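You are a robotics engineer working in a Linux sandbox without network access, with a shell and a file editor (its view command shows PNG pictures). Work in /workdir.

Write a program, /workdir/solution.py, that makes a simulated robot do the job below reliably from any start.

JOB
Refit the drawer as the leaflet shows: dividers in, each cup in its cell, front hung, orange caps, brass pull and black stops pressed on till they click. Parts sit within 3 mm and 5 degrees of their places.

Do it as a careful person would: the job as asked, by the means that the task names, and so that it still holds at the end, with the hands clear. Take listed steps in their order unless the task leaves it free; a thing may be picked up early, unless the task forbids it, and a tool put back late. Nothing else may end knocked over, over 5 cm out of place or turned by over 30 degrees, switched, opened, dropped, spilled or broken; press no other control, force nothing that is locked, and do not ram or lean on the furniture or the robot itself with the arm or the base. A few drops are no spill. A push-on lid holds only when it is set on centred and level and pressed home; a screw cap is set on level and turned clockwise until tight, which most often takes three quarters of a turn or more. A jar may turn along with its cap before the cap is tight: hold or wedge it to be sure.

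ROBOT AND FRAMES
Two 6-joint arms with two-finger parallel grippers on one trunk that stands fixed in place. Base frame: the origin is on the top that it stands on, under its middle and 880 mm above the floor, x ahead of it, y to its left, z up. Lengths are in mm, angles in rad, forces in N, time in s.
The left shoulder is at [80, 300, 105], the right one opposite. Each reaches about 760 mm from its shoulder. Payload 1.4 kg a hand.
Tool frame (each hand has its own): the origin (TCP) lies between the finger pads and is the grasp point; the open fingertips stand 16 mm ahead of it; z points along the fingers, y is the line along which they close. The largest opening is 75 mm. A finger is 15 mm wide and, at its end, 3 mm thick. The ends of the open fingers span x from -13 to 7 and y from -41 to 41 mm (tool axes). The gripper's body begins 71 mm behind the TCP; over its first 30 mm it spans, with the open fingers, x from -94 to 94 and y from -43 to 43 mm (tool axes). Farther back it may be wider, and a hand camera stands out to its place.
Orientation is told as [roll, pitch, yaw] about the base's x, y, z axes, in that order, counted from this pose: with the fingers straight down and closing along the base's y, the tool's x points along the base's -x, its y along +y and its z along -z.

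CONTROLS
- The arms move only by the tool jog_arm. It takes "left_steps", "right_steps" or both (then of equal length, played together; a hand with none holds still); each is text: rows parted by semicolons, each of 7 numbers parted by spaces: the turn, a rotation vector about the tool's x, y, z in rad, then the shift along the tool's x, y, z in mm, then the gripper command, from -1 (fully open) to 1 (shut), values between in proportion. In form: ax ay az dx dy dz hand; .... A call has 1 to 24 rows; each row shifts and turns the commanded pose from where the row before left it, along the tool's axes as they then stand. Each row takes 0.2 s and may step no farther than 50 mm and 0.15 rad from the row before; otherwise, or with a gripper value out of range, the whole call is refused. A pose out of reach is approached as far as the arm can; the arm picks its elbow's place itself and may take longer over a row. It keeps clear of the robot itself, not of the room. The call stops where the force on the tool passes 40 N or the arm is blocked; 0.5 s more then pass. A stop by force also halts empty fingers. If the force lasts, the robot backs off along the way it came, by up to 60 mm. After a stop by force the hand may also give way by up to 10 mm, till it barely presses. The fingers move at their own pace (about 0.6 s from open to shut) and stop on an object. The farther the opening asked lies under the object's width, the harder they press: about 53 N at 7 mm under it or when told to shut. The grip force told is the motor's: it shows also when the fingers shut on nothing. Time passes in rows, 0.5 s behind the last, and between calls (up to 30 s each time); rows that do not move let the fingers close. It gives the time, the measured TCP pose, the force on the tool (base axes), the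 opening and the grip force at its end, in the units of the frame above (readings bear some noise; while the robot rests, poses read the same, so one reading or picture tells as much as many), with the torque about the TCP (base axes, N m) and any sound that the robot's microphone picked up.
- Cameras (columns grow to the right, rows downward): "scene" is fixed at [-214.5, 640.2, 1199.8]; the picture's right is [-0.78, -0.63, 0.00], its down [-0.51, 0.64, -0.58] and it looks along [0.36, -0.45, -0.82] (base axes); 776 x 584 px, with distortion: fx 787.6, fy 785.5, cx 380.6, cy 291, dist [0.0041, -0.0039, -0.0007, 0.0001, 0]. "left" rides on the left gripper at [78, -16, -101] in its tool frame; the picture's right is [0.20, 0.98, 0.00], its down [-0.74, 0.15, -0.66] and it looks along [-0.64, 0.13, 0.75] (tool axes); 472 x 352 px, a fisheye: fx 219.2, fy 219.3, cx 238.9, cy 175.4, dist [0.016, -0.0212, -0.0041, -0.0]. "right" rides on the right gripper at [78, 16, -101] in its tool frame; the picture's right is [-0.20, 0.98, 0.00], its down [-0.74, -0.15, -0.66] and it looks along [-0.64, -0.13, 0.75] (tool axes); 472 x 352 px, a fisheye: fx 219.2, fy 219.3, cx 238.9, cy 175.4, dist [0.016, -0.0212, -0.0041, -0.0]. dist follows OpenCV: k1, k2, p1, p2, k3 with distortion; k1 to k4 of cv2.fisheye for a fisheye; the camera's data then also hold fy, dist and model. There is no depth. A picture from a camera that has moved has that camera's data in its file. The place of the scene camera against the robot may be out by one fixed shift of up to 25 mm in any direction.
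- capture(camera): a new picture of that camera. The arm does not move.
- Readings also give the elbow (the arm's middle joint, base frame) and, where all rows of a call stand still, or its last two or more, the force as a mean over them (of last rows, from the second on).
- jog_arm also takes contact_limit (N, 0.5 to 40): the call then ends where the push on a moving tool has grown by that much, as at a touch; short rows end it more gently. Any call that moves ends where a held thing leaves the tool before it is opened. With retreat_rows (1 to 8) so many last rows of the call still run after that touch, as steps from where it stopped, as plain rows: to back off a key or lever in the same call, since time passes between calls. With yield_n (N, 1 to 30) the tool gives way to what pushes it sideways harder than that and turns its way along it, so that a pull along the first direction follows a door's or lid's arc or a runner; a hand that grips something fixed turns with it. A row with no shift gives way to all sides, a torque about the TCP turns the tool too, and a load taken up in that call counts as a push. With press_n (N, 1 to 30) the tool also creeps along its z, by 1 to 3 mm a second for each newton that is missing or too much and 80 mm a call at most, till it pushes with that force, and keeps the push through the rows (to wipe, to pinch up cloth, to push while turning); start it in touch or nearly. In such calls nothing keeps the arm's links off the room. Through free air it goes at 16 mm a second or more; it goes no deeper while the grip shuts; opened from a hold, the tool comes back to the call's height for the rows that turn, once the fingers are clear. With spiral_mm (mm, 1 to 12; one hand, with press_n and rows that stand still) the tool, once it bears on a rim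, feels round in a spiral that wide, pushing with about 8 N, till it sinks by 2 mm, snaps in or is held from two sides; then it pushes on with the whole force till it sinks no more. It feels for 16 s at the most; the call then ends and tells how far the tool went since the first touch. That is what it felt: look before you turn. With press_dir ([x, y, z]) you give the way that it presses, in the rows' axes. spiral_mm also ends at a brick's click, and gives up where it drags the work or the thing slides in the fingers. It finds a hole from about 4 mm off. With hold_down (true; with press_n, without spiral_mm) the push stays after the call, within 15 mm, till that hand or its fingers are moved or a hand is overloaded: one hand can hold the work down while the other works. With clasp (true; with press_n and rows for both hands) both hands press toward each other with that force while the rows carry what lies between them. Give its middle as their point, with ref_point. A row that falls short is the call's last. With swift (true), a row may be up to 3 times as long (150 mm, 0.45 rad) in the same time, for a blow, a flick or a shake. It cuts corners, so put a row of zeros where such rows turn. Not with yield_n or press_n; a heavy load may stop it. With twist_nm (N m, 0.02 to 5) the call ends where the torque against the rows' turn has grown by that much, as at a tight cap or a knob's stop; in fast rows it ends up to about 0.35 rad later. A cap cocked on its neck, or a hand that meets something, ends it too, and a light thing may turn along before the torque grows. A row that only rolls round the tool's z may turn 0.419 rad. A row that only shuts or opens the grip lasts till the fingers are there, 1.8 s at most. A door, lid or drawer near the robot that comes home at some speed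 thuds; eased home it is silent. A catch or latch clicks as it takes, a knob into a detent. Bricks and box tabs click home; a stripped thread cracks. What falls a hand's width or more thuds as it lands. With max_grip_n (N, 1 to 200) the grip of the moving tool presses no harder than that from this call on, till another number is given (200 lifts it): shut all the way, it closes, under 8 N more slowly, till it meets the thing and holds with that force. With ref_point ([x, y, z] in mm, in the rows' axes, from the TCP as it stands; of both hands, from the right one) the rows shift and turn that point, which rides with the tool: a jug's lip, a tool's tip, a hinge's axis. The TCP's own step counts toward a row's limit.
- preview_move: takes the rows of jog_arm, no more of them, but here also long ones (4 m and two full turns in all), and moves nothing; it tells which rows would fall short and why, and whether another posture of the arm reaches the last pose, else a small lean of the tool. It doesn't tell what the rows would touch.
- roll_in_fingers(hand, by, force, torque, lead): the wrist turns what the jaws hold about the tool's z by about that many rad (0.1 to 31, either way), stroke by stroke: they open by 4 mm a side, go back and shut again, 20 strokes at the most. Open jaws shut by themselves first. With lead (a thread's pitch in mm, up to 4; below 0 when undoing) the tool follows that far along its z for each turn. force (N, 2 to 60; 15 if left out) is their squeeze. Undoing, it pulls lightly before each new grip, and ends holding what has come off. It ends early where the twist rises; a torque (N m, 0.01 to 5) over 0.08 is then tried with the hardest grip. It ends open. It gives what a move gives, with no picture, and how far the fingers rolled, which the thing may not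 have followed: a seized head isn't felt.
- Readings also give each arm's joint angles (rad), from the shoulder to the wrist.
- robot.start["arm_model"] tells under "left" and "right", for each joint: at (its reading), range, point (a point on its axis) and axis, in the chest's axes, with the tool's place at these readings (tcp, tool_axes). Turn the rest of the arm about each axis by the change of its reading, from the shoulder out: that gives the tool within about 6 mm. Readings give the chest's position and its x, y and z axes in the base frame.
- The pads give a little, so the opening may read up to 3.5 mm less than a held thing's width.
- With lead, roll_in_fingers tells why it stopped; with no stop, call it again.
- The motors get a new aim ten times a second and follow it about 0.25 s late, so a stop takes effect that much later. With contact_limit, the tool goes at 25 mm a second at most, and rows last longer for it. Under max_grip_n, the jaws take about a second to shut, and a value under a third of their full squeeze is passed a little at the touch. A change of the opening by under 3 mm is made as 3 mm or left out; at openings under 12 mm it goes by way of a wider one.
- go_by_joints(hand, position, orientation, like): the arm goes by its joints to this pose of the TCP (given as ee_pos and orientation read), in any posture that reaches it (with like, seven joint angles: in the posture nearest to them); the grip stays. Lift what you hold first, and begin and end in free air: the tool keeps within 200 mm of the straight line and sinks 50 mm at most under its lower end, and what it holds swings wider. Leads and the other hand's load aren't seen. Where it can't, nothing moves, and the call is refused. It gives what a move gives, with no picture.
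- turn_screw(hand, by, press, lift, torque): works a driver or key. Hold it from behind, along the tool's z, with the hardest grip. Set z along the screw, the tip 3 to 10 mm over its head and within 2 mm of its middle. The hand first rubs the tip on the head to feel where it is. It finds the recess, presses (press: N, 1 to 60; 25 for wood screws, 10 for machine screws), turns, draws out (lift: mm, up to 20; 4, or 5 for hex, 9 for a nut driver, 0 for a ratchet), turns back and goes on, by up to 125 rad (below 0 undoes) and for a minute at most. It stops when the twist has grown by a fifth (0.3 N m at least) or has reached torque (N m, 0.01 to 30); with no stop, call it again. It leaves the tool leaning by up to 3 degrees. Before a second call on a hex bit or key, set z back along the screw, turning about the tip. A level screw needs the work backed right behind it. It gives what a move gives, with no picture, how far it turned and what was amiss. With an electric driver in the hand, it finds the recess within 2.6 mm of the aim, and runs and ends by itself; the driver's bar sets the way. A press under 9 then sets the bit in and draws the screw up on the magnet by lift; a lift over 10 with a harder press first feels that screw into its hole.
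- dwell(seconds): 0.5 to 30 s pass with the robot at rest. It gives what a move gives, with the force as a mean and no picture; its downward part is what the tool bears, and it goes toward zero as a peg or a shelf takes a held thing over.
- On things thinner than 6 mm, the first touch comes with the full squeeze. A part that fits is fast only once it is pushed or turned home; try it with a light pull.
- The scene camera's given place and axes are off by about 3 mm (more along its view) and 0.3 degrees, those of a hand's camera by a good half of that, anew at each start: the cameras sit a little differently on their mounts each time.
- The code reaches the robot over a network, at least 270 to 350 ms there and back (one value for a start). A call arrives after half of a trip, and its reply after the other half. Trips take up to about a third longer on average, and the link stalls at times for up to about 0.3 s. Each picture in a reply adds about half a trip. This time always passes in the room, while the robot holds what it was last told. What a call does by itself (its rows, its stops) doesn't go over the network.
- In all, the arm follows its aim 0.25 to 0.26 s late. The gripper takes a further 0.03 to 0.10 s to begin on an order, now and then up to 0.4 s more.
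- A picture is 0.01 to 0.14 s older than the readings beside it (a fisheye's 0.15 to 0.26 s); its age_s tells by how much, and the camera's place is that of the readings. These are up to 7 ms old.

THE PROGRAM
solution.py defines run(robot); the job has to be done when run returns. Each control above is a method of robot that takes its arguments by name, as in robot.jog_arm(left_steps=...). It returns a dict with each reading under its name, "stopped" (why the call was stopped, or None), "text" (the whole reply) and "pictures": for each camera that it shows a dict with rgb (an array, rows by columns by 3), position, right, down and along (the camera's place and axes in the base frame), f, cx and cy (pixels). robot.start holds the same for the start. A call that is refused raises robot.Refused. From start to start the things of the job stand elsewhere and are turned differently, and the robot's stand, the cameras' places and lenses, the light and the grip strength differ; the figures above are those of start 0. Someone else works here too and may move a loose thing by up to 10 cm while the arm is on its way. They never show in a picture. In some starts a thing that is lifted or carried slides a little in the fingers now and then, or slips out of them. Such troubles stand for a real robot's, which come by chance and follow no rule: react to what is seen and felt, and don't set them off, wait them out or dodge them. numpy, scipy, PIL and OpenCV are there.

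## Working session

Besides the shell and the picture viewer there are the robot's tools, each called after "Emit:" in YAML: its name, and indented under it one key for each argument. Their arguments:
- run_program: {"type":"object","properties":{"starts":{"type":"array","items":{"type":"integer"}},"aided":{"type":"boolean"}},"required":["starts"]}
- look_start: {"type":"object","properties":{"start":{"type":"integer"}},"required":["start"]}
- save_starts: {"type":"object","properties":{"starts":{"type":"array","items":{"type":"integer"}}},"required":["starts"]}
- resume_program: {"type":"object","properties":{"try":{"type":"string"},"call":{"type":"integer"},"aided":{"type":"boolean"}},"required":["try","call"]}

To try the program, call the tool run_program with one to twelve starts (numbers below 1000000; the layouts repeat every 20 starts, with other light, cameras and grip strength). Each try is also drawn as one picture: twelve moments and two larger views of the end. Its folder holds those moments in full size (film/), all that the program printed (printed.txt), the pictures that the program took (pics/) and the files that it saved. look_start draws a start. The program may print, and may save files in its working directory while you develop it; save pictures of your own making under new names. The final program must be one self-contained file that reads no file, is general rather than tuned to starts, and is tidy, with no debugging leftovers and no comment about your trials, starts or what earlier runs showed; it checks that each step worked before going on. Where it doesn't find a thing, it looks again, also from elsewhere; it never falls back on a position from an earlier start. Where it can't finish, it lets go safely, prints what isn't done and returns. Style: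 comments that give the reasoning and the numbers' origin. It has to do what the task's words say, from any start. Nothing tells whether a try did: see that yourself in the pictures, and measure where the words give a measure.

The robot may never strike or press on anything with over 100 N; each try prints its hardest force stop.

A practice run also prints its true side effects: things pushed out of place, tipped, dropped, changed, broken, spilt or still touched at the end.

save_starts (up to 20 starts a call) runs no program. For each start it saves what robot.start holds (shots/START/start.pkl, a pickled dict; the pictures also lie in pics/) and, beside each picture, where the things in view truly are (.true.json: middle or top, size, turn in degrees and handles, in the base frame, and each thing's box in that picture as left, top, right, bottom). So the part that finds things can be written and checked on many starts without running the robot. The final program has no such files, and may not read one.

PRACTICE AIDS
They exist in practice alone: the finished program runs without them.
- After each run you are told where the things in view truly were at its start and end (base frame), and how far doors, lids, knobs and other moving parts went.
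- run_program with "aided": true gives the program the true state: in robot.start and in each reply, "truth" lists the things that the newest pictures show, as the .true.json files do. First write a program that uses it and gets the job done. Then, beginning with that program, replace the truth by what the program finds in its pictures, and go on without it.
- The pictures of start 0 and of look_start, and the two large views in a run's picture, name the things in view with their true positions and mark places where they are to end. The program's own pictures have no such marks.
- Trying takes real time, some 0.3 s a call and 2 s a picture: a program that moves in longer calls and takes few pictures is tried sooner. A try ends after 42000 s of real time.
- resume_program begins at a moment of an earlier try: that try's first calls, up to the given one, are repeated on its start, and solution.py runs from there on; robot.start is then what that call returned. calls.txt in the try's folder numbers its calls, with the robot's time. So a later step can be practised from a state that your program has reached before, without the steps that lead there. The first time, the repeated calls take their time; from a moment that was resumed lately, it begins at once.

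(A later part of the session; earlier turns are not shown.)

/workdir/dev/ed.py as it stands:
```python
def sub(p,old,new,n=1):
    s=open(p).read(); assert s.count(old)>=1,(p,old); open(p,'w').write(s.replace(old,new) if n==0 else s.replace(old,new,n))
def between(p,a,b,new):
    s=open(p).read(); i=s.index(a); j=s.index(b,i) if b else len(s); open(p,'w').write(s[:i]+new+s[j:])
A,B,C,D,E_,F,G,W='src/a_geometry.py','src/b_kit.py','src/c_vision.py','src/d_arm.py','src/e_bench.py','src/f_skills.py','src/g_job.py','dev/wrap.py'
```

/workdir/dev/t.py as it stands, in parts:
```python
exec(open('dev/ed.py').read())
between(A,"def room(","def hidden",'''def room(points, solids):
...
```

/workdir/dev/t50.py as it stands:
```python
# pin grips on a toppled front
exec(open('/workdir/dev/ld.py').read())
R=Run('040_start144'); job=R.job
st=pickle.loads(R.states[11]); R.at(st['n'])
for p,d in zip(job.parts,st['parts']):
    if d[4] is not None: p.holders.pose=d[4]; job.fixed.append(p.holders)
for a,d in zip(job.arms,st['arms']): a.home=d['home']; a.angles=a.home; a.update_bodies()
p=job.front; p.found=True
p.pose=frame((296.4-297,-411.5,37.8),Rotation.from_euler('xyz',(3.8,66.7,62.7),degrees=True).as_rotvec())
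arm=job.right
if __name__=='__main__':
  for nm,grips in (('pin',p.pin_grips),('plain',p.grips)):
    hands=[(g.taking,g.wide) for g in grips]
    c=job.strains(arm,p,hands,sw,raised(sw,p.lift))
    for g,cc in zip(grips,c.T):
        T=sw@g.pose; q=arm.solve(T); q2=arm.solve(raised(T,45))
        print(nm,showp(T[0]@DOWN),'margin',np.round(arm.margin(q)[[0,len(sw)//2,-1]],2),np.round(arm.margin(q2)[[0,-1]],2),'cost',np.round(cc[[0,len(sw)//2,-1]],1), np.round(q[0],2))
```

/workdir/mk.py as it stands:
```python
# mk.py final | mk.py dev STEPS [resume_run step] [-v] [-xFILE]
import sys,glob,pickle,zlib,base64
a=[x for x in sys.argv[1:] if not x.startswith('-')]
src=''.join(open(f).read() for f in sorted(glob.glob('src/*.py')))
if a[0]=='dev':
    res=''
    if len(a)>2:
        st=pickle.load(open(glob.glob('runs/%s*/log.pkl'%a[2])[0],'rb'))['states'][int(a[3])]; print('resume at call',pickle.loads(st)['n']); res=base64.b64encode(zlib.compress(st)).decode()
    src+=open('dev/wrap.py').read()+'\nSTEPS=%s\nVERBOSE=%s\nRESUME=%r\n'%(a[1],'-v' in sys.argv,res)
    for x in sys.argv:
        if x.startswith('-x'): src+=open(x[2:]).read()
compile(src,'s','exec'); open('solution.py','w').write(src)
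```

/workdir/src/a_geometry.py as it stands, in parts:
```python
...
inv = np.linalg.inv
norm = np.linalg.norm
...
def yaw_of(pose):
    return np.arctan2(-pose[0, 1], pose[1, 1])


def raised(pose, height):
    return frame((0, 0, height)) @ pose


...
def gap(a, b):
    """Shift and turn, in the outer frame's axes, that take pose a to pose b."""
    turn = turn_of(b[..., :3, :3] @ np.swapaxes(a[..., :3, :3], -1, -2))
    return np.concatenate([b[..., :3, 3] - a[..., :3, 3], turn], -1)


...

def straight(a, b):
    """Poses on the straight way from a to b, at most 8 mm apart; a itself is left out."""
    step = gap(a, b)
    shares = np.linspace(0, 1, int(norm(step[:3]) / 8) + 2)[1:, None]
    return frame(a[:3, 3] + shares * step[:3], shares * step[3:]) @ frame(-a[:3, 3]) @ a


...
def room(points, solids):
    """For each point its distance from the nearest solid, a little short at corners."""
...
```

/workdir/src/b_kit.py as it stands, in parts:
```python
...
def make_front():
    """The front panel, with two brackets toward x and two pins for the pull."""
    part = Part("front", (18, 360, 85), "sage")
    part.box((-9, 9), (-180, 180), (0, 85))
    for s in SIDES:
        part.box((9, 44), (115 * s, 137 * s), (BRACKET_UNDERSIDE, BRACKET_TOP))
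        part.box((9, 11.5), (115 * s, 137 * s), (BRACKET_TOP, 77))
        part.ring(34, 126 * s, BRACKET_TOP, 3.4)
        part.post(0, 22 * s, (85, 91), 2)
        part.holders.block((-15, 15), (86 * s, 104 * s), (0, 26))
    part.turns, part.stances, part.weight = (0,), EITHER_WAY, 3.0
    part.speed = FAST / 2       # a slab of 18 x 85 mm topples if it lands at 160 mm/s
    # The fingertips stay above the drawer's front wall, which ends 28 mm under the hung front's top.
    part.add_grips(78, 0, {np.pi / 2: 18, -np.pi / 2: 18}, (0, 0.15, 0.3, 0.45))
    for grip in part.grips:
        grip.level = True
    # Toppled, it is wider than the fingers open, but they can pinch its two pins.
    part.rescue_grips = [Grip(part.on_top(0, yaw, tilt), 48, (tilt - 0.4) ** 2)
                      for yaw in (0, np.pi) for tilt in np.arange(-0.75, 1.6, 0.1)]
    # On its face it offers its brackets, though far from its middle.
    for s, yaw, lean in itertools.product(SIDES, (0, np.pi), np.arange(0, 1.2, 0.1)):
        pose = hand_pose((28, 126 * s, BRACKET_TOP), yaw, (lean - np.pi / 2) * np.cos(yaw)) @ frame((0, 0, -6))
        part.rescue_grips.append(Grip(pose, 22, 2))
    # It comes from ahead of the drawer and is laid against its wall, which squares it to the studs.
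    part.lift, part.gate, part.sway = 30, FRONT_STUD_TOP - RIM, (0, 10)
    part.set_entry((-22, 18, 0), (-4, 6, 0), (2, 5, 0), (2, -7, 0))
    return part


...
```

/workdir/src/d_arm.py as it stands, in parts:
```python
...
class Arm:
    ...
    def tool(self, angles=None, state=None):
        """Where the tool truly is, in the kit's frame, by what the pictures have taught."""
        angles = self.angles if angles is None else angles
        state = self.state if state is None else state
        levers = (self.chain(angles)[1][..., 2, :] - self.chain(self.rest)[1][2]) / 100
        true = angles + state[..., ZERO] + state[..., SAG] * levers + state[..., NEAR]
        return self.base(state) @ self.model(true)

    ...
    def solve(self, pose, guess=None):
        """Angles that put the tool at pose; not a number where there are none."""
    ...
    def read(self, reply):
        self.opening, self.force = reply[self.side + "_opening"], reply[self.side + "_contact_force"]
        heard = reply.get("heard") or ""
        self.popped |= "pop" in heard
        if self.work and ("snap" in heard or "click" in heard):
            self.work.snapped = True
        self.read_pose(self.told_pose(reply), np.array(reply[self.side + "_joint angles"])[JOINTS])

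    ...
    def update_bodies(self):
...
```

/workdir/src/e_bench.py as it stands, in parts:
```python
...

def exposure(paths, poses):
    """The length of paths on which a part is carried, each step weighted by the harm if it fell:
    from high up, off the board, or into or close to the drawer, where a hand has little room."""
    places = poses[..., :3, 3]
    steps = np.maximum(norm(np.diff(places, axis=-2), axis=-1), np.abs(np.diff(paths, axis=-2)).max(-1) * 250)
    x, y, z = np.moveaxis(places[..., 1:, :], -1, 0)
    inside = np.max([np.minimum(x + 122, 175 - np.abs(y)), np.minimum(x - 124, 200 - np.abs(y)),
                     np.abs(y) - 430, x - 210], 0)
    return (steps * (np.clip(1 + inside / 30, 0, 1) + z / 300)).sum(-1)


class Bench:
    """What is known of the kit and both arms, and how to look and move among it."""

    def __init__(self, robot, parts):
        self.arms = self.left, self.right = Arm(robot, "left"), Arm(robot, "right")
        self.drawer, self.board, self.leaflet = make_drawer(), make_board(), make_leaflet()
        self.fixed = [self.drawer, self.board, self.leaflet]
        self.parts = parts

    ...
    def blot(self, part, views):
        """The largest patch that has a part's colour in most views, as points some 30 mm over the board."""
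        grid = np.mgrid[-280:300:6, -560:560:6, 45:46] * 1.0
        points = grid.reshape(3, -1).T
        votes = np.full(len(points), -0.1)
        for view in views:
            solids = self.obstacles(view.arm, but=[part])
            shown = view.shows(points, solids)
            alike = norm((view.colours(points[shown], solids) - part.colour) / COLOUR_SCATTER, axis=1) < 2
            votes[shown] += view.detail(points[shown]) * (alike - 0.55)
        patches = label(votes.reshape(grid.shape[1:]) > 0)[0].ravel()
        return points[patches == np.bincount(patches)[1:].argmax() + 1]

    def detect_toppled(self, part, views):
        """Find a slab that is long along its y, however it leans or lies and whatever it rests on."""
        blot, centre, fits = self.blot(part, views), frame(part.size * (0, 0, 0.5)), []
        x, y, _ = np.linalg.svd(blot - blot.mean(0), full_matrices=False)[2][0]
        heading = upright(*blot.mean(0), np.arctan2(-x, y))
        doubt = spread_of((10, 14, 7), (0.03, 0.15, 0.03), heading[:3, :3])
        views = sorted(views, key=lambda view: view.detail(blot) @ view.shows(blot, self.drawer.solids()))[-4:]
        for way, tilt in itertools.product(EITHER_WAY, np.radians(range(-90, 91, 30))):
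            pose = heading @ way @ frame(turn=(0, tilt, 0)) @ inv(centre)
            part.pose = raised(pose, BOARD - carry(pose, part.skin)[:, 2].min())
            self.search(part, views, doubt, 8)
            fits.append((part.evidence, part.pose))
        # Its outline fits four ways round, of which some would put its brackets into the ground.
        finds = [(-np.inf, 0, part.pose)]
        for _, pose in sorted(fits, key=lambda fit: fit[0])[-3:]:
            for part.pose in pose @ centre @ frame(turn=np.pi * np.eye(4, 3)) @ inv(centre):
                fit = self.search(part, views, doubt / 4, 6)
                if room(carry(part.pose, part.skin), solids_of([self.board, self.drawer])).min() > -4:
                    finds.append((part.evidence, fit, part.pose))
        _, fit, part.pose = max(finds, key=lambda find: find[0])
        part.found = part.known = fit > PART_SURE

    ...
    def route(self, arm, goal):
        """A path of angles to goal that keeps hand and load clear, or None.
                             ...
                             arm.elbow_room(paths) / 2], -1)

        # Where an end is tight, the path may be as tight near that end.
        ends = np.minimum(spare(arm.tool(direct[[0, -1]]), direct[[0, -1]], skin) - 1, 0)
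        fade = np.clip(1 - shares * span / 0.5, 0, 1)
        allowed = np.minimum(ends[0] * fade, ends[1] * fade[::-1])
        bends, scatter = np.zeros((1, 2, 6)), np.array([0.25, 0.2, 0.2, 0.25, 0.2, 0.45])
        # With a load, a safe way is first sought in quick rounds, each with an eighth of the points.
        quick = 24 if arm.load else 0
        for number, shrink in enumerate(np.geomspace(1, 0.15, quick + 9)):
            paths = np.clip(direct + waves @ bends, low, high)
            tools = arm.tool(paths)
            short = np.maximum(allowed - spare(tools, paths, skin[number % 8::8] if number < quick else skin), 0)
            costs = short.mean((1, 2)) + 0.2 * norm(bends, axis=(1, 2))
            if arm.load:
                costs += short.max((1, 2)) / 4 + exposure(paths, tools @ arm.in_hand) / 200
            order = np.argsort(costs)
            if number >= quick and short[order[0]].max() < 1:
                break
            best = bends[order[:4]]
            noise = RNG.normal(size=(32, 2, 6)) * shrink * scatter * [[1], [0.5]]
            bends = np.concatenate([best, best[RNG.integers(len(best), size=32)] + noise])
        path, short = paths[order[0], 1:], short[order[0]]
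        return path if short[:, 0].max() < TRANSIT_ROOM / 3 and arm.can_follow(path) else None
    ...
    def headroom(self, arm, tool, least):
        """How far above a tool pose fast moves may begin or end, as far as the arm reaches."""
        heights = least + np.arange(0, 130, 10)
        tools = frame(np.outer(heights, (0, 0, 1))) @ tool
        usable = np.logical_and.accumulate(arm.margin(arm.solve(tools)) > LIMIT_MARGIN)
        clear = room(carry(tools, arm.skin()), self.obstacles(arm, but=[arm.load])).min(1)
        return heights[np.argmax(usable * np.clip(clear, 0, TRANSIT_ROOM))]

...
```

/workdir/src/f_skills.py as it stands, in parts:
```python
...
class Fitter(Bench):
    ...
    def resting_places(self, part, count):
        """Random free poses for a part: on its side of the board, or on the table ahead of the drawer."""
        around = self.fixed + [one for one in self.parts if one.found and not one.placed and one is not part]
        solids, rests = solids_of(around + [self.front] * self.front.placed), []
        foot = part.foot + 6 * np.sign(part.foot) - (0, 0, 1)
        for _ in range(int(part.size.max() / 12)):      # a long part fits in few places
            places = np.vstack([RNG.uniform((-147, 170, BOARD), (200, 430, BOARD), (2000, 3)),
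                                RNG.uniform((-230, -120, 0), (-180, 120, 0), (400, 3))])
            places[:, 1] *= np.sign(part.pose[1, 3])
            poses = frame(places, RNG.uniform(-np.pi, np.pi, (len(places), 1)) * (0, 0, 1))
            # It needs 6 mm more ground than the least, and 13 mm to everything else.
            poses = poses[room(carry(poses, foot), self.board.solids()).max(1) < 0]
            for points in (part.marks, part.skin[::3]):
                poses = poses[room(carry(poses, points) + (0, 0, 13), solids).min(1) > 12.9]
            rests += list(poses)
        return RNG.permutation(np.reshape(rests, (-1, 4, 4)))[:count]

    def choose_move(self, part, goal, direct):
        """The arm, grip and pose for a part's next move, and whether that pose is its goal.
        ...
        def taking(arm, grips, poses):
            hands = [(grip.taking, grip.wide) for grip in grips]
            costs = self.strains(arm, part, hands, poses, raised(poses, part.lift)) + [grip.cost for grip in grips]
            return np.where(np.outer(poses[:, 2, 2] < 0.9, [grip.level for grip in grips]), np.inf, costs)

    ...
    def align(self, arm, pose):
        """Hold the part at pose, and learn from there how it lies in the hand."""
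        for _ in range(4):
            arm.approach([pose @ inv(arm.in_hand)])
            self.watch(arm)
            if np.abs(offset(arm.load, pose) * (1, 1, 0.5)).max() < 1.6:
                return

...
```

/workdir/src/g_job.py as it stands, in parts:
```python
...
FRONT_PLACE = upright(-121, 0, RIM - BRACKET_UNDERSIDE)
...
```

```bash
cd /workdir; grep -n "SETBACK\|NONE\|STEP" runs/040_start145/out.txt | cut -c1-150 | sed -n 12,50p
```

```text
452:[475 950s] === STEP 11 real 3072
507:[535 1087s] === STEP 12 real 3423
551:[621 1197s] === STEP 13 real 3676
560:[652 1232s] SETBACK the orange cap is not where it was
651:[774 1467s] === STEP 14 real 4207
662:[1500 1797s] SETBACK the right arm stopped: no reach
677:[2239 2154s]  route l to [343.7 -22.2 127.2] [   0.   -35.2 -117. ] NONE
678:[2240 2154s]  route l to [340.8  47.9 134.8] [   0.    -9.2 -101. ] NONE
713:[2277 2233s] === STEP 15 real 5269
788:[2391 2406s] === STEP 16 real 5634
809:[2424 2482s] route r to [ 296.5 -296.8  156.8] [ 0.3 -5.9  0.3] NONE
812:[2426 2488s] SETBACK the right arm stopped: no reach
814:[2427 2490s] SETBACK the right arm stopped: no reach
816:[2428 2491s] SETBACK the right arm stopped: no reach
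817:[2429 2491s] route r to [ 296.5 -296.8  156.8] [ 0.3 -5.9  0.3] NONE
818:[2430 2491s] route r to [ 296.5 -296.8  156.8] [ 0.3 -5.9  0.3] NONE
823:[2518 2547s]  route l to [ 76.1 110.8  47.3] [  0.2 -17.2 -20.4] NONE
824:[2518 2547s] SETBACK the left arm finds no clear way
826:[2519 2550s] SETBACK the right arm stopped: no reach
828:[2520 2552s] SETBACK the right arm stopped: no reach
```

```bash
cd /workdir; sed -n 651,680p runs/040_start145/out.txt | cut -c1-210; echo ...; sed -n 788,850p runs/040_start145/out.txt | grep -v "look" | cut -c1-330
```

```text
[774 1467s] === STEP 14 real 4207
[775 1467s] route l to [297.7 296.7 160.7] [-0.2 -6.4 -0.2] ok
[777 1472s]  opening r 60.4 -> 61.0
[898 1522s]  opening r 49.4 -> 50.0
[1494 1522s] grip right brass pull pick [ 186.8 -293.6   39. ] [ 0.  -8.6 90.5] w 40.4 place [169.2  -1.3 120.9] [ 0.  -8.6 90. ] final
[1494 1522s] PICK brass pull
[1495 1786s]  opening r 60.4 -> 61.0
[1496 1786s]  route r to [ 186.8 -293.6   73.7] [ 0.  -8.6 90.5] ok
[1499 1794s]  look r [0.45] 1 innov [ 1.13 -0.26 -0.02  0.96 -4.72  3.64]
[1499 1794s]  search brass pull 1 fit 0.49 moved [  0.2    0.59  -0.54  -1.11  -3.01 -10.24] at [ 182.9 -291.7   21.5] [-0.1 -0.2 -0.1]
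[1500 1797s]     <jog_arm> None right hand out of reach, approached as far as the arm can: row 3 (row 3: the arm would meet the robot's body; short by 6.0 mm and 0.017 rad)
[1500 1797s] SETBACK the right arm stopped: no reach
[1502 1800s] route r to [ 297.1 -296.6  157.8] [ 0.3 -6.1  0.1] ok
[1629 1859s]  opening r 49.4 -> 50.0
[2225 1859s] grip right brass pull pick [ 186.9 -291.7   38.5] [-0.2  0.1 89.9] w 40.4 place [169.2  -0.  121. ] [ 0. -0. 90.] final
[2225 1859s] PICK brass pull
[2226 2126s]  opening r 60.4 -> 61.0
[2227 2126s]  route r to [ 186.9 -291.7   73.2] [-0.2  0.1 89.9] ok
[2230 2134s]  look r [0.43] 1 innov [-0.11 -0.27  0.11 -1.05  1.08  0.19]
[2230 2134s]  search brass pull 1 fit 0.50 moved [ 0.32  0.22 -0.7  -5.24  1.69 -8.64] at [ 183.3 -291.4   20.8] [-0.4 -0.1 -0.6]
[2233 2142s]  opening r 0 -> 39.7
[2234 2144s] INSERT
[2235 2144s]  route r to [169.2   0.2 152.9] [-0.   0.2 90. ] ok
[2237 2151s]  look r [0.5] 1 innov [-0.05  0.38  0.   -1.39 -0.98  2.09]
[2237 2151s]  measure brass pull 1 fit 0.52 moved [ 0.61  0.5   0.23  6.54  1.42 -0.91] at [169.9   3.1 135.9] [ 0.8 -0.1 -0. ]
[2238 2154s]  opening l 0 -> 0.0
[2239 2154s]  route l to [343.7 -22.2 127.2] [   0.   -35.2 -117. ] NONE
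[2240 2154s]  route l to [340.8  47.9 134.8] [   0.    -9.2 -101. ] NONE
[2241 2154s]  route l to [338.3  60.9 118.3] [   0.   -25.8 -109.1] ok
[2244 2165s]  look l [0.5] 1 innov [ 0.26 -0.55  0.32 -0.44  0.36  1.07]
...
[2391 2406s] === STEP 16 real 5634
[2392 2406s] route r to [ 296.8 -296.2  156.7] [ 0.5 -5.9  0.2] ok
[2395 2415s]  opening r 38 -> 38.1
[2403 2415s] grip right black stop pick [ 192.7 -212.7   36.5] [  0.   0. -30.] w 18 place [ 76.1 109.3  20.5] [  0.    0.  129.6] RELAY
[2403 2415s] PICK black stop
[2404 2437s]  opening r 38 -> 38.1
[2404 2437s]  headroom 0 -> 90
[2405 2437s]  route r to [ 192.7 -212.7  153.8] [  0.   0. -30.] ok
[2409 2447s]  search black stop 1 fit 0.71 moved [ 0.61 -0.66 -0.64 -1.17  0.69  0.26] at [ 193.3 -213.4   15.3] [-0.1  0.   0. ]
[2412 2454s]  opening r 0 -> 14.3
[2412 2454s]  headroom 36 -> 76
[2413 2458s] SET_DOWN
[2414 2458s]  route r to [ 76.8 108.5  55.7] [ -0.   -0.2 129.6] ok
[2418 2471s]  measure black stop 1 fit 0.51 moved [-0.59  0.27  0.34  0.05  0.04  0.  ] at [ 75.5 112.8  22.8] [ -0.3  -0.4 159.7]
[2419 2476s]  follow r push 0 err [ -5  -3 -14  15  -5  -6] xyz [1.4 0.6 4.7 2.1 5.  1. ] z -0.2 Fz 8
[2419 2476s]  RELEASE
[2421 2479s]   opening r 27 -> 27.3
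[2423 2482s]  search black stop 1 fit 0.65 moved [ 1.74 -0.23 -0.57  3.35 -1.31  0.32] at [ 79.2 109.8  -0.6] [ -0.2   0.  159.6]
[2424 2482s] route r to [ 296.5 -296.8  156.8] [ 0.3 -5.9  0.3] NONE
[2425 2482s] route r to [ 296.5 -296.8  156.8] [ 0.3 -5.9  0.3] ok
[2426 2488s]    <jog_arm> None right hand out of reach, approached as far as the arm can: row 7 (row 7: the arm would meet the other arm; short by 5.0 mm and 0.017 rad)
[2426 2488s] SETBACK the right arm stopped: no reach
[2427 2490s]    <jog_arm> None right hand out of reach, approached as far as the arm can: row 5 (row 5: the arm would meet the other arm; short by 3.0 mm and 0.0 rad)
[2427 2490s] SETBACK the right arm stopped: no reach
[2428 2491s]    <jog_arm> None right hand out of reach, approached as far as the arm can: row 1 (row 1: the arm would meet the other arm; short by 3.0 mm and 0.017 rad)
[2428 2491s] SETBACK the right arm stopped: no reach
[2429 2491s] route r to [ 296.5 -296.8  156.8] [ 0.3 -5.9  0.3] NONE
[2430 2491s] route r to [ 296.5 -296.8  156.8] [ 0.3 -5.9  0.3] NONE
[2431 2495s]  opening l 38 -> 38.1
[2517 2495s] grip left black stop pick [ 76.1 110.8  19.4] [  0.2 -17.2 -20.4] w 18 place [339.7 415.   36. ] [  0.  -17.2  25.1] RELAY
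[2517 2495s] PICK black stop
[2518 2547s]  opening l 38 -> 38.1
[2518 2547s]  route l to [ 76.1 110.8  47.3] [  0.2 -17.2 -20.4] NONE
[2518 2547s] SETBACK the left arm finds no clear way
[2519 2550s]    <jog_arm> None right hand out of reach, approached as far as the arm can: row 1 (row 1: the arm would meet the other arm; short by 4.0 mm and 0.017 rad)
[2519 2550s] SETBACK the right arm stopped: no reach
[2520 2552s]    <jog_arm> None right hand out of reach, approached as far as the arm can: row 3 (row 3: the arm would meet the other arm; short by 3.0 mm and 0.0 rad)
[2520 2552s] SETBACK the right arm stopped: no reach
[2521 2552s] route r to [ 296.5 -296.8  156.8] [ 0.3 -5.9  0.3] ok
[2546 2560s] grip left black stop pick [ 74.7 111.4  18.8] [  0.2 -25.8 -20.5] w 18 place [401.8 124.1 105.2] [  0.  -25.8 -60. ] final
[2546 2560s] PICK black stop
[2547 2570s]  opening l 38 -> 38.1
[2548 2570s]  route l to [ 74.7 111.4  47.3] [  0.2 -25.8 -20.5] ok
[2551 2580s]  search black stop 1 fit 0.73 moved [ 3.57 -2.46  0.07 -0.    0.04  0.  ] at [ 82.8 107.3  -0.5] [ -0.2   0.  159.6]
[2554 2587s]  opening l 0 -> 14.3
[2555 2590s] INSERT
[2556 2590s]  route l to [401.9 124.  147.5] [ -0. -26. -60.] ok
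[2559 2599s]  measure black stop 1 fit 0.48 moved [ 0.5   0.24  0.18 -0.11 -0.07 -0.  ] at [405.9 118.3 128.6] [ -0.1  -0.  119.9]
[2559 2599s]  ALIGN
[2561 2604s]   measure black stop 1 fit 0.56 moved [ 0.03  0.18 -0.18 -0.06 -0.02 -0.  ] at [406.1 117.7  98.6] [ -0.1  -0.1 119.8]
[2563 2608s]   measure black stop 1 fit 0.53 moved [ 0.03  0.12 -0.1  -0.07 -0.01  0.  ] at [404.5 118.9 100. ] [ -0.   -0.1 120. ]
[2564 2612s]   follow l push 0 err [-4 -8 -6  4 -1  0] xyz [ 0.9  0.8  4.5 -5.1 -9.1  3.2] z 93.5 Fz 3
[2565 2615s]   follow l push 3 err [-3 -7 -3  2 -1  0] xyz [ 0.6  0.6  3.3 -4.2 -7.3  2.3] z 92.3 Fz 5
[2566 2615s]   measure black stop 1 fit 0.54 moved [ 0.36 -0.05  0.42 -0.07 -0.04 -0.  ] at [406.4 120.3  93.7] [ -0.4   0.6 120.2]
[2567 2617s]   follow l push 8 err [-3 -7 -9  6 -1  0] xyz [ 1.2  0.5  4.9 -5.5 -8.9  2.8] z 92.7 Fz 12
```

```bash
cd /workdir; for d in runs/0{34,35,40}_start*; do grep "would meet\|out of reach" $d/out.txt | sed 's/.*row [0-9]*: //' | cut -c1-34 | sort | uniq -c | sed "s/^/${d:5} /"; done; grep -h "grip right \(black\|orange\).*RELAY" runs/040_*/out.txt | sed 's/.*place//' | cut -c1-50 | sort -k3,3n | awk '{printf "%s |", $0} NR%3==0{print ""}' | sed 's/  */ /g'; grep -B12 -m1 "SETBACK the right arm stopped: no" runs/034_start115/out.txt | cut -c1-230
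```

```text
034_start108     258 the arm would meet the robot's bod
034_start109       2 the arm would meet the other arm; 
034_start109     270 the arm would meet the robot's bod
034_start110     198 the arm would meet the robot's bod
034_start111     217 the arm would meet the robot's bod
034_start113       1 the arm would meet the other arm; 
034_start113     253 the arm would meet the robot's bod
034_start114     223 the arm would meet the robot's bod
034_start115      12 the arm would meet the other arm; 
034_start115     176 the arm would meet the robot's bod
034_start116       1 the arm would meet the other arm; 
034_start116     226 the arm would meet the robot's bod
034_start117       1 the arm would meet the other arm; 
034_start117     225 the arm would meet the robot's bod
034_start118       2 the arm would meet the other arm; 
034_start118     266 the arm would meet the robot's bod
034_start119     230 the arm would meet the robot's bod
034_start120     250 the arm would meet the robot's bod
035_start121     237 the arm would meet the robot's bod
035_start122       2 the arm would meet the other arm; 
035_start122      49 the arm would meet the robot's bod
035_start123     264 the arm would meet the robot's bod
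035_start124     210 the arm would meet the robot's bod
035_start125     255 the arm would meet the robot's bod
035_start126     217 the arm would meet the robot's bod
035_start128     238 the arm would meet the robot's bod
035_start129     381 the arm would meet the robot's bod
035_start130       2 the arm would meet the other arm; 
035_start130     183 the arm would meet the robot's bod
035_start131     371 the arm would meet the robot's bod
035_start132     182 the arm would meet the robot's bod
035_start133       1 the arm would meet the other arm; 
035_start133     214 the arm would meet the robot's bod
040_start145       5 the arm would meet the other arm; 
040_start145       1 the arm would meet the robot's bod
 [ 358.9 -323.1 36.5] [ 0. 0. 11.7] RELAY | [ 66.4 -113.5 20.4] [-0. -8.6 10.3] RELAY | [ 86.6 -108.3 20.5] [ 0. -0. 79.2] RELAY |
 [ 100.7 -108.3 20.5] [ 0. -0. 88.5] RELAY | [ 95. -107.2 20.5] [ 0. -0. 78.5] RELAY | [104.8 91.2 20.5] [ 0. -0. 94.1] RELAY |
 [81.5 98.9 20.5] [ -0. -0. 110.3] RELAY | [ 88.7 102.2 20.5] [ 0. -0. 98.3] RELAY | [ 86.1 104.1 20.5] [ -0. -0. 113.4] RELAY |
 [ 79.9 104.3 20.5] [ 0. -0. 120.] RELAY | [ 68.8 105.9 20.5] [ 0. -0. 128.] RELAY | [ 71.6 107.4 20.5] [ 0. -0. 149.4] RELAY |
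 [ 94.9 107.4 20.5] [ 0. -0. 103.5] RELAY | [ 76.6 107.6 20.5] [ 0. -0. 118.3] RELAY | [ 72.3 109.2 20.5] [ 0. -0. 112.6] RELAY |
 [ 76.1 109.3 20.5] [ 0. 0. 129.6] RELAY | [ 90.8 110.1 20.5] [ 0. -0. 90.5] RELAY | [ 80.9 110.2 20.5] [ 0. -0. 130.7] RELAY |
 [ 86.8 110.3 20.5] [ 0. -0. 119.2] RELAY | [ 69.6 113. 20.5] [ 0. -0. 137.2] RELAY | [ 72.5 114.5 20.5] [ 0. -0. 119.2] RELAY |
 [ 73.8 115.2 20.5] [ 0. -0. 136.] RELAY | [ 69.1 115.5 20.5] [ 0. 0. 123.] RELAY | [ 84.3 117.2 20.5] [ 0. -0. 114.6] RELAY |
[866 1406s]   look l [0.42] 1 innov [ 0.23 -0.58  0.2  -0.65 -1.06 -1.13]
[867 1406s]   look r [0.58] 1 innov [ 0.4  -0.37  0.02 -0.92  0.03 -0.16]
[867 1406s]   measure brass pull 2 fit 0.54 moved [ 0.04 -0.32  0.46 -4.67 -4.43 -2.11] at [169.2  -0.3 121. ] [ 0.1 -0.1  0.2]
[868 1412s]   follow r push 0 err [ 0 -2  4 -3  0 -2] xyz [ 0.  -0.3 -0.5  0.3 -0.3  2.3] z 105.5 Fz 1
[869 1412s]   look l [0.43] 1 innov [ 0.27 -0.49  0.1  -0.95 -0.81 -0.87]
[870 1412s]   look r [0.59] 1 innov [-0.04 -0.4   0.3   0.25 -0.27 -0.42]
[870 1412s]   measure brass pull 2 fit 0.56 moved [ 0.15  0.31 -0.43  2.46 -4.23 -2.05] at [169.4  -0.4 105.3] [ 0.2 -0.3 -0. ]
[871 1415s]   follow r push 8 err [  1  -3  10 -12   2   1] xyz [ 0.1  0.5 -1.5  4.3 -3.4  0.1] z 104.5 Fz 4
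[871 1415s]  SINK True offset [0.12 0.57 0.55] [0.32 0.63 0.46 0.77]
[871 1415s]  RELEASE
[873 1418s]   opening r 49.4 -> 49.9
[874 1420s]      <jog_arm> None right hand out of reach, approached as far as the arm can: row 6 (row 6: the arm would meet the other arm; short by 3.0 mm and 0.0 rad)
[874 1420s] SETBACK the right arm stopped: no reach
```

```bash
cd /workdir; for s in 137 142; do echo == $s; grep -B75 -m1 "SETBACK the long" runs/040_start$s/out.txt | grep "SINK\|STIR\|follow\|ALIGN\|grip" | cut -c1-170 | tail -22; done; grep -c "SINK False" runs/040_*/out.txt | tr '\n' ' '
```

```text
== 137
[111 249s]   follow l push 0 err [ -3  -3  -8 -14 -14  -3] xyz [  2.8  -4.5   3.3 -26.9  -6.5  -2.1] z 81.1 Fz 1
[112 252s]   follow l push 3 err [ -1  -2   3 -23 -14   1] xyz [  1.9  -4.9   0.2 -25.7  -3.7  -0.2] z 78.1 Fz 3
[114 252s]   STIR
[116 262s]    follow l push 2 err [  1  -1 -12   4 -11   1] xyz [ -0.7  -2.7   3.1 -13.2   3.5  -1.8] z 80.9 Fz -0
[118 262s]  SINK False offset [-1.27 -4.61 51.22] [46.27 46.25 56.19 56.17]
[120 267s]  ALIGN
[125 281s]   follow l push 0 err [  1   0 -11 -17 -14  -1] xyz [  2.2  -6.8   3.  -30.3  -7.4  -4.2] z 80.8 Fz 2
[126 283s]   follow l push 3 err [  1   0  -9 -19 -15  -1] xyz [  2.   -6.9   2.5 -30.8  -6.6  -4.3] z 80.3 Fz 2
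[128 283s]   STIR
[130 294s]    follow l push 2 err [ -2   3  -9  -6 -23   7] xyz [ -0.3  -4.6   0.9 -22.9  10.9   5.6] z 78.7 Fz -1
[132 294s]  SINK False offset [-1.12 -6.11 48.97] [41.7  41.62 56.32 56.25]
[134 299s]  ALIGN
[142 318s]   follow l push 0 err [ 3 -4 -2  5  8  7] xyz [-0.7  0.7  2.1  4.5 -6.1  4.7] z 79.9 Fz 3
[144 318s]   STIR
[146 328s]    follow l push 2 err [ 2 12 -2  3 13 -3] xyz [ 1.2  1.1 -4.  18.1 -1.7 -2.7] z 73.8 Fz 2
[148 328s]  SINK False offset [ 0.78  2.12 44.12] [55.58 55.58 32.65 32.66]
[150 333s]  ALIGN
[158 351s]   follow l push 0 err [  2   4 -15 -11 -18   3] xyz [  1.   -7.1   2.7 -28.1   0.   -2.3] z 80.6 Fz 3
[159 354s]   follow l push 3 err [  2   4 -14 -13 -19   2] xyz [  1.   -7.4   2.5 -29.3  -0.2  -3.3] z 80.3 Fz 4
[161 354s]   STIR
[163 364s]    follow l push 2 err [  1   5 -16  -7 -10   9] xyz [  1.3  -5.6   2.5 -19.9  -1.7   5.5] z 80.3 Fz -1
[165 364s]  SINK False offset [ 2.03 -8.22 50.78] [44.84 44.87 56.68 56.71]
== 142
[145 318s]   follow l push 3 err [  2 -10  14   0  10   8] xyz [-2.   3.4 -1.1  9.5 -0.9  8.9] z 76.7 Fz 4
[147 318s]   STIR
[149 327s]    follow l push 2 err [ 3  0  9 11  3 12] xyz [-4.3  3.6 -3.6 17.6 16.7  8.4] z 74.2 Fz 2
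[151 327s]  SINK False offset [-5.    4.28 44.4 ] [56.14 56.03 32.77 32.65]
[153 332s]  ALIGN
[158 345s]   follow l push 0 err [  3 -13  -2  11  13  13] xyz [-1.   2.2  3.8  4.3 -4.  14.4] z 81.6 Fz 4
[159 347s]   follow l push 3 err [ 3 -1 -2 13 13 12] xyz [-1.1  2.6 -0.3 15.1  3.6 13.5] z 77.5 Fz 4
[161 347s]   STIR
[163 356s]    follow l push 2 err [ 1  2  9 15  6  7] xyz [-3.4  4.8 -4.9 22.9 17.   8.6] z 72.8 Fz 1
[165 356s]  SINK False offset [-4.37  6.68 43.05] [57.32 57.2  28.9  28.78]
[167 361s]  ALIGN
[172 374s]   follow l push 0 err [  5 -12  -4   6  14  14] xyz [-0.3  0.3  4.6 -0.3 -7.  13.3] z 82.4 Fz 3
[173 376s]   follow l push 3 err [ 5 -3  4  1 15  8] xyz [-0.6  1.4 -1.   9.9 -3.   9.1] z 76.7 Fz 4
[175 376s]   STIR
[177 386s]    follow l push 2 err [ 3  1  9 17  9  7] xyz [-4.   4.8 -5.3 24.8 17.1  7.9] z 72.4 Fz 2
[179 386s]  SINK False offset [-5.11  6.15 42.75] [56.59 56.45 29.05 28.91]
[181 391s]  ALIGN
[186 403s]   follow l push 0 err [ -6 -18   2   0  -3   5] xyz [  0.9   1.4   5.5 -13.   -6.1   7.9] z 83.4 Fz 2
[187 405s]   follow l push 3 err [ -5 -14   1   0  -2   3] xyz [ 0.7  1.   4.3 -9.6 -5.9  5.2] z 82.1 Fz 3
[189 405s]   STIR
[191 414s]    follow l push 2 err [ -2  -9   7 -17  -5   9] xyz [  0.8  -1.3   2.9 -17.   -4.7   4.9] z 80.7 Fz 1
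[193 414s]  SINK False offset [ 0.48 -2.92 51.64] [47.64 47.62 55.66 55.64]
runs/040_start134/out.txt:2 runs/040_start135/out.txt:5 runs/040_start136/out.txt:2 runs/040_start137/out.txt:7 runs/040_start138/out.txt:2 runs/040_start139/out.txt:2 runs/040_start140/out.txt:1 runs/040_start141/out.txt:1 runs/040_start142/out.txt:7 runs/040_start143/out.txt:1 runs/040_start144/out.txt:2 runs/040_start145/out.txt:7 
```

```bash
cd /workdir; python3 - <<'E'
exec(open('dev/ed.py').read())
sub(F,"RNG.uniform((-230, -120, 0), (-180, 120, 0), (400, 3))","RNG.uniform((-230, -105, 0), (-180, 105, 0), (400, 3))")
sub(F,"poses[:, 2, 2] < 0.9, [grip.level","poses[:, 2, 2] < 0.97, [grip.level")
between(E_,"def exposure(","class Bench",'''def exposure(part, paths, poses):
    """The length of paths on which a part is carried, each step weighted by the harm if it fell: from
    high up, where it could topple off the board, or into or close to the drawer, where a hand has little room."""
    places = poses[..., :3, 3]
    steps = np.maximum(norm(np.diff(places, axis=-2), axis=-1), np.abs(np.diff(paths, axis=-2)).max(-1) * 250)
    x, y, z = np.moveaxis(places[..., 1:, :], -1, 0)
    inside = np.max([np.minimum(x + 122, 175 - np.abs(y)), np.minimum(x - 124, 200 - np.abs(y)),
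                     np.abs(y) + part.size[2] / 3 - 430, x - 210], 0)
    return (steps * (np.clip(1 + inside / 30, 0, 1) + z / 300)).sum(-1)


''')
sub(E_,"exposure(paths, tools @ arm.in_hand)","exposure(arm.load, paths, tools @ arm.in_hand)")
sub(E_,"np.bincount(patches)[1:].argmax() + 1]","np.bincount(patches, minlength=2)[1:].argmax() + 1]")
sub(E_,'''        x, y, _ = np.linalg.svd(blot''','''        if len(blot) < 60:      # even edgewise it covers three times as many
            return
        x, y, _ = np.linalg.svd(blot''')
E
awk 'length>116 {print FILENAME": "FNR}' src/*.py; grep -n "rescue_grips" src/*.py | cut -c1-150; cat > dev/t54.py <<'E'
# the front's usual two carries
__name__='x'
exec(open('/workdir/dev/t50.py').read())
p.pose=p.holders.pose.copy()
for k in range(2):
    a,g,pose,fin=job.choose_move(p,FRONT_PLACE,True)
    T=p.pose@g.pose; a.angles=a.solve(T); a.opening=18; a.update_bodies(); a.load=p; a.grip=g; a.in_hand=inv(g.pose); a.update_bodies()
    h=job.headroom(a,T,p.lift); a.angles=a.solve(raised(T,h)); a.update_bodies()
    G=(pose@p.entry[0] if fin else raised(pose,p.lift))@g.pose; G=raised(G,job.headroom(a,G,0))
    for _ in range(2):
        t=time.time(); path=job.route(a,a.solve(G))
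        P=a.tool(path[np.linspace(0,len(path)-1,9).astype(int)])@a.in_hand
        print(h,'%.0fs'%(time.time()-t),' '.join('(%.0f %.0f %.0f|%.0f %.0f)'%(*(x[:3,3]+(297,0,0)),np.degrees(yaw_of(x)),np.degrees(np.arccos(x[2,2]))) for x in P))
    a.load=None; p.pose=pose; a.angles=a.home; a.update_bodies()
E
OMP_NUM_THREADS=1 python3 dev/t54.py
```

```text
src/b_kit.py:150:        self.rescue_grips = []             # for a slab that has toppled
src/b_kit.py:309:    part.rescue_grips = [Grip(part.on_top(0, yaw, tilt), 48, (tilt - 0.4) ** 2)
src/b_kit.py:314:        part.rescue_grips.append(Grip(pose, 22, 2))
src/f_skills.py:133:            takes += ways_to_take(part.odd_grips(1500) + part.rescue_grips)
src/g_job.py:79:            if part.rescue_grips and not part.found:
50 2s (350 -398 68|89 2) (374 -358 73|86 7) (388 -320 80|79 12) (381 -311 82|66 14) (362 -325 77|49 12) (343 -342 70|36 9) (322 -361 60|18 6) (312 -371 52|3 3) (311 -374 46|-10 0)
50 2s (342 -392 64|87 2) (343 -339 60|79 6) (336 -292 59|70 8) (324 -284 65|64 7) (312 -305 73|60 3) (302 -327 79|54 1) (294 -351 78|40 3) (297 -363 66|17 2) (311 -374 46|-10 0)
30 2s (309 -378 50|-10 0) (305 -389 66|-11 2) (312 -393 89|-12 6) (309 -368 110|-14 9) (294 -319 122|-16 12) (271 -257 125|-16 11) (242 -187 118|-14 8) (201 -112 99|-8 3) (154 0 60|-0 0)
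30 2s (302 -371 54|-11 1) (285 -358 83|-16 8) (270 -327 110|-16 16) (238 -279 115|-11 21) (194 -238 102|-3 21) (158 -211 90|5 18) (139 -181 94|7 12) (136 -124 99|5 3) (154 0 60|-0 0)
```

```bash
cd /workdir; python3 - <<'E'
exec(open('dev/ed.py').read())
between(E_,"def exposure(","class Bench",'''def exposure(paths, poses):
    """The length of paths on which a part is carried, each step weighted by the harm if it fell:
    from high up, off the board, or into or close to the drawer, where a hand has little room."""
    places = poses[..., :3, 3]
    steps = np.maximum(norm(np.diff(places, axis=-2), axis=-1), np.abs(np.diff(paths, axis=-2)).max(-1) * 250)
    x, y, z = np.moveaxis(places[..., 1:, :], -1, 0)
    inside = np.max([np.minimum(x + 122, 175 - np.abs(y)), np.minimum(x - 124, 200 - np.abs(y)),
                     np.abs(y) - 430, x - 210], 0)
    return (steps * (np.clip(1 + inside / 30, 0, 1) + z / 300)).sum(-1)


''')
sub(E_,"exposure(arm.load, paths, tools @ arm.in_hand)","exposure(paths, tools @ arm.in_hand)")
sub(B,"part.lift, part.gate, part.sway = 30,","part.lift, part.gate, part.sway = 32,")
sub(B,"self.rescue_grips = []             # for a slab that has toppled","self.rescue_grips = []          # for a slab that has toppled, to stand it up again")
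E
OMP_NUM_THREADS=1 python3 dev/t54.py; sed -n 292,322p src/b_kit.py
```

```text
42 2s (343 -406 63|91 2) (349 -392 75|94 6) (342 -381 84|88 7) (319 -379 82|71 2) (306 -382 78|46 10) (310 -390 75|25 15) (311 -394 70|3 17) (301 -380 59|-8 12) (311 -374 48|-10 0)
42 2s (338 -398 62|86 2) (329 -361 71|73 7) (313 -330 80|59 12) (289 -325 82|48 12) (278 -342 78|39 10) (278 -361 72|33 8) (277 -376 64|22 7) (278 -374 57|7 7) (311 -374 48|-10 0)
32 2s (315 -377 53|-12 2) (328 -380 77|-17 10) (312 -350 99|-19 13) (250 -292 104|-14 10) (213 -233 106|-4 12) (171 -187 105|6 12) (139 -147 106|11 9) (128 -99 99|8 2) (154 0 60|-0 0)
32 2s (303 -377 55|-13 1) (273 -379 80|-22 5) (256 -359 102|-25 12) (235 -307 109|-18 18) (203 -249 103|-3 21) (165 -204 96|10 20) (140 -167 100|16 14) (134 -115 102|11 4) (154 0 60|-0 0)
def make_front():
    """The front panel, with two brackets toward x and two pins for the pull."""
    part = Part("front", (18, 360, 85), "sage")
    part.box((-9, 9), (-180, 180), (0, 85))
    for s in SIDES:
        part.box((9, 44), (115 * s, 137 * s), (BRACKET_UNDERSIDE, BRACKET_TOP))
        part.box((9, 11.5), (115 * s, 137 * s), (BRACKET_TOP, 77))
        part.ring(34, 126 * s, BRACKET_TOP, 3.4)
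        part.post(0, 22 * s, (85, 91), 2)
        part.holders.block((-15, 15), (86 * s, 104 * s), (0, 26))
    part.turns, part.stances, part.weight = (0,), EITHER_WAY, 3.0
    part.speed = FAST / 2       # a slab of 18 x 85 mm topples if it lands at 160 mm/s
    # The fingertips stay above the drawer's front wall, which ends 28 mm under the hung front's top.
    part.add_grips(78, 0, {np.pi / 2: 18, -np.pi / 2: 18}, (0, 0.15, 0.3, 0.45))
    for grip in part.grips:
        grip.level = True
    # Toppled, it is wider than the fingers open, but they can pinch its two pins.
    part.rescue_grips = [Grip(part.on_top(0, yaw, tilt), 48, (tilt - 0.4) ** 2)
                      for yaw in (0, np.pi) for tilt in np.arange(-0.75, 1.6, 0.1)]
    # On its face it offers its brackets, though far from its middle.
    for s, yaw, lean in itertools.product(SIDES, (0, np.pi), np.arange(0, 1.2, 0.1)):
        pose = hand_pose((28, 126 * s, BRACKET_TOP), yaw, (lean - np.pi / 2) * np.cos(yaw)) @ frame((0, 0, -6))
        part.rescue_grips.append(Grip(pose, 22, 2))
    # It comes from ahead of the drawer and is laid against its wall, which squares it to the studs.
    part.lift, part.gate, part.sway = 32, FRONT_STUD_TOP - RIM, (0, 10)
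    part.set_entry((-22, 18, 0), (-4, 6, 0), (2, 5, 0), (2, -7, 0))
    return part


PULL_HOLES, PULL_SEAT = 6.8, 10.0       # where its holes are in x, and its seat above its lips' ends
```

```bash
cd /workdir; python3 - <<'E'
exec(open('dev/ed.py').read())
sub(A, '''def straight(a, b):
    """Poses on the straight way from a to b, at most 8 mm apart; a itself is left out."""
    step = gap(a, b)
    shares = np.linspace(0, 1, int(norm(step[:3]) / 8) + 2)[1:, None]
''', '''def straight(a, b, shares=None):
    """Poses on the straight way from a to b: at these shares of it, or else every 8 mm after a."""
    step = gap(a, b)
    if shares is None:
        shares = np.linspace(0, 1, int(norm(step[:3]) / 8) + 2)[1:, None]
''')
sub(E_,'''        quick = 24 if arm.load else 0
''','''        # Its first guesses include the way that is straight in space, which keeps the load level.
        quick = 24 if arm.load else 0
        if arm.load:
            line = arm.solve(straight(*arm.tool(direct[[0, -1]]), shares), direct)
            bends = np.vstack([bends, [np.linalg.pinv(waves) @ np.nan_to_num(line - direct)]])
''')
sub(B,'''                      for yaw in (0, np.pi) for tilt in np.arange(-0.75''','''                         for yaw in (0, np.pi) for tilt in np.arange(-0.75''')
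sub('dev/t54.py','p.pose=p.holders.pose.copy()','p.pose=p.holders.pose.copy()\nfor c in job.parts[7:11]: c.placed=True')
sub('dev/t54.py','for _ in range(2):','for _ in range(4):')
E
OMP_NUM_THREADS=1 python3 dev/t54.py
```

```text
42 2s (345 -406 63|87 2) (356 -391 75|80 6) (361 -374 85|72 10) (351 -366 83|66 10) (330 -361 74|59 6) (313 -358 66|52 4) (299 -355 58|37 5) (299 -358 52|16 5) (311 -374 48|-10 0)
42 2s (338 -407 58|85 1) (332 -393 58|71 2) (329 -380 59|54 4) (328 -375 59|42 4) (326 -374 58|34 4) (323 -374 58|28 3) (319 -374 56|18 2) (315 -373 52|5 1) (311 -374 48|-10 0)
42 2s (340 -405 60|86 1) (338 -388 65|75 3) (333 -373 68|60 5) (322 -369 67|45 4) (307 -371 62|31 4) (298 -372 57|21 5) (293 -373 53|9 6) (298 -373 50|-1 4) (311 -374 48|-10 0)
42 2s (344 -402 59|86 1) (355 -377 61|74 3) (362 -357 63|59 6) (356 -358 62|44 8) (340 -371 59|30 8) (325 -380 55|21 8) (310 -386 50|9 6) (306 -382 48|-1 4) (311 -374 48|-10 0)
32 2s (316 -374 61|-9 3) (328 -366 113|-8 16) (307 -335 153|-6 24) (258 -289 146|0 23) (213 -235 119|7 20) (162 -193 94|12 13) (128 -160 87|11 6) (125 -112 87|7 3) (154 0 60|-0 0)
32 2s (322 -375 63|-12 6) (352 -360 131|-24 26) (316 -324 174|-28 35) (228 -297 147|-19 27) (195 -230 133|-1 26) (157 -163 132|16 29) (133 -120 133|21 27) (133 -89 114|12 15) (154 0 60|-0 0)
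32 3s (310 -372 59|-12 4) (302 -355 96|-17 17) (275 -315 113|-18 25) (224 -261 103|-10 22) (175 -207 99|2 16) (145 -148 105|13 13) (122 -103 103|16 10) (121 -69 89|11 6) (154 0 60|-0 0)
32 2s (297 -371 55|-14 1) (253 -351 76|-28 4) (221 -319 89|-38 9) (193 -281 92|-37 13) (170 -248 92|-26 16) (155 -215 98|-13 17) (143 -170 110|-2 13) (143 -89 108|1 8) (154 0 60|-0 0)
```

```bash
cd /workdir; sed -i 's/quick = 24 if arm.load/quick = 80 if arm.load/' src/e_bench.py; OMP_NUM_THREADS=1 python3 dev/t54.py
```

```text
42 5s (334 -405 59|85 1) (319 -391 62|70 3) (312 -381 62|53 4) (318 -382 62|40 1) (330 -390 62|31 5) (338 -396 63|25 8) (340 -396 62|16 10) (330 -385 56|4 7) (311 -374 48|-10 0)
42 5s (341 -399 60|88 1) (341 -364 64|81 2) (343 -333 68|72 3) (348 -323 68|64 3) (355 -332 66|55 4) (356 -345 64|46 5) (349 -360 59|31 5) (332 -369 53|12 3) (311 -374 48|-10 0)
42 6s (336 -406 59|88 0) (325 -390 62|82 0) (315 -378 62|73 1) (313 -375 61|64 3) (317 -379 59|52 5) (320 -382 57|42 6) (321 -382 54|27 6) (317 -377 51|9 4) (311 -374 48|-10 0)
42 6s (344 -397 58|87 2) (351 -358 60|77 8) (354 -328 64|64 13) (348 -331 64|53 13) (333 -357 60|41 10) (319 -378 55|31 8) (305 -393 51|18 5) (303 -389 49|4 2) (311 -374 48|-10 0)
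32 8s (286 -372 59|-12 2) (263 -372 91|-20 7) (238 -348 111|-25 14) (217 -295 108|-20 16) (183 -230 96|-9 14) (137 -177 90|2 10) (118 -115 93|8 10) (126 -49 87|6 7) (154 0 60|-0 0)
32 8s (304 -374 56|-12 1) (284 -370 85|-20 6) (270 -346 111|-24 11) (242 -299 115|-18 14) (203 -244 102|-5 15) (161 -199 90|8 15) (133 -164 91|13 11) (136 -107 94|10 5) (154 0 60|-0 0)
32 7s (301 -368 63|-12 2) (271 -345 109|-21 10) (244 -305 134|-25 18) (215 -251 127|-19 18) (175 -199 104|-8 12) (132 -161 83|4 5) (112 -120 71|10 6) (123 -63 65|8 5) (154 0 60|-0 0)
32 8s (316 -368 62|-12 3) (319 -337 112|-19 15) (271 -293 139|-19 20) (220 -259 130|-11 21) (188 -233 105|4 20) (164 -212 83|17 15) (151 -183 80|21 8) (147 -128 85|15 2) (154 0 60|-0 0)
```

```bash
cd /workdir; sed -i 's/quick = 80 if arm.load/quick = 56 if arm.load/' src/e_bench.py; awk 'length>116 {print FILENAME": "FNR}' src/*.py; mkdir -p src_bak14; cp src/*.py src_bak14/; python3 mk.py dev 'range(17)'
```

```text
(no output)
```

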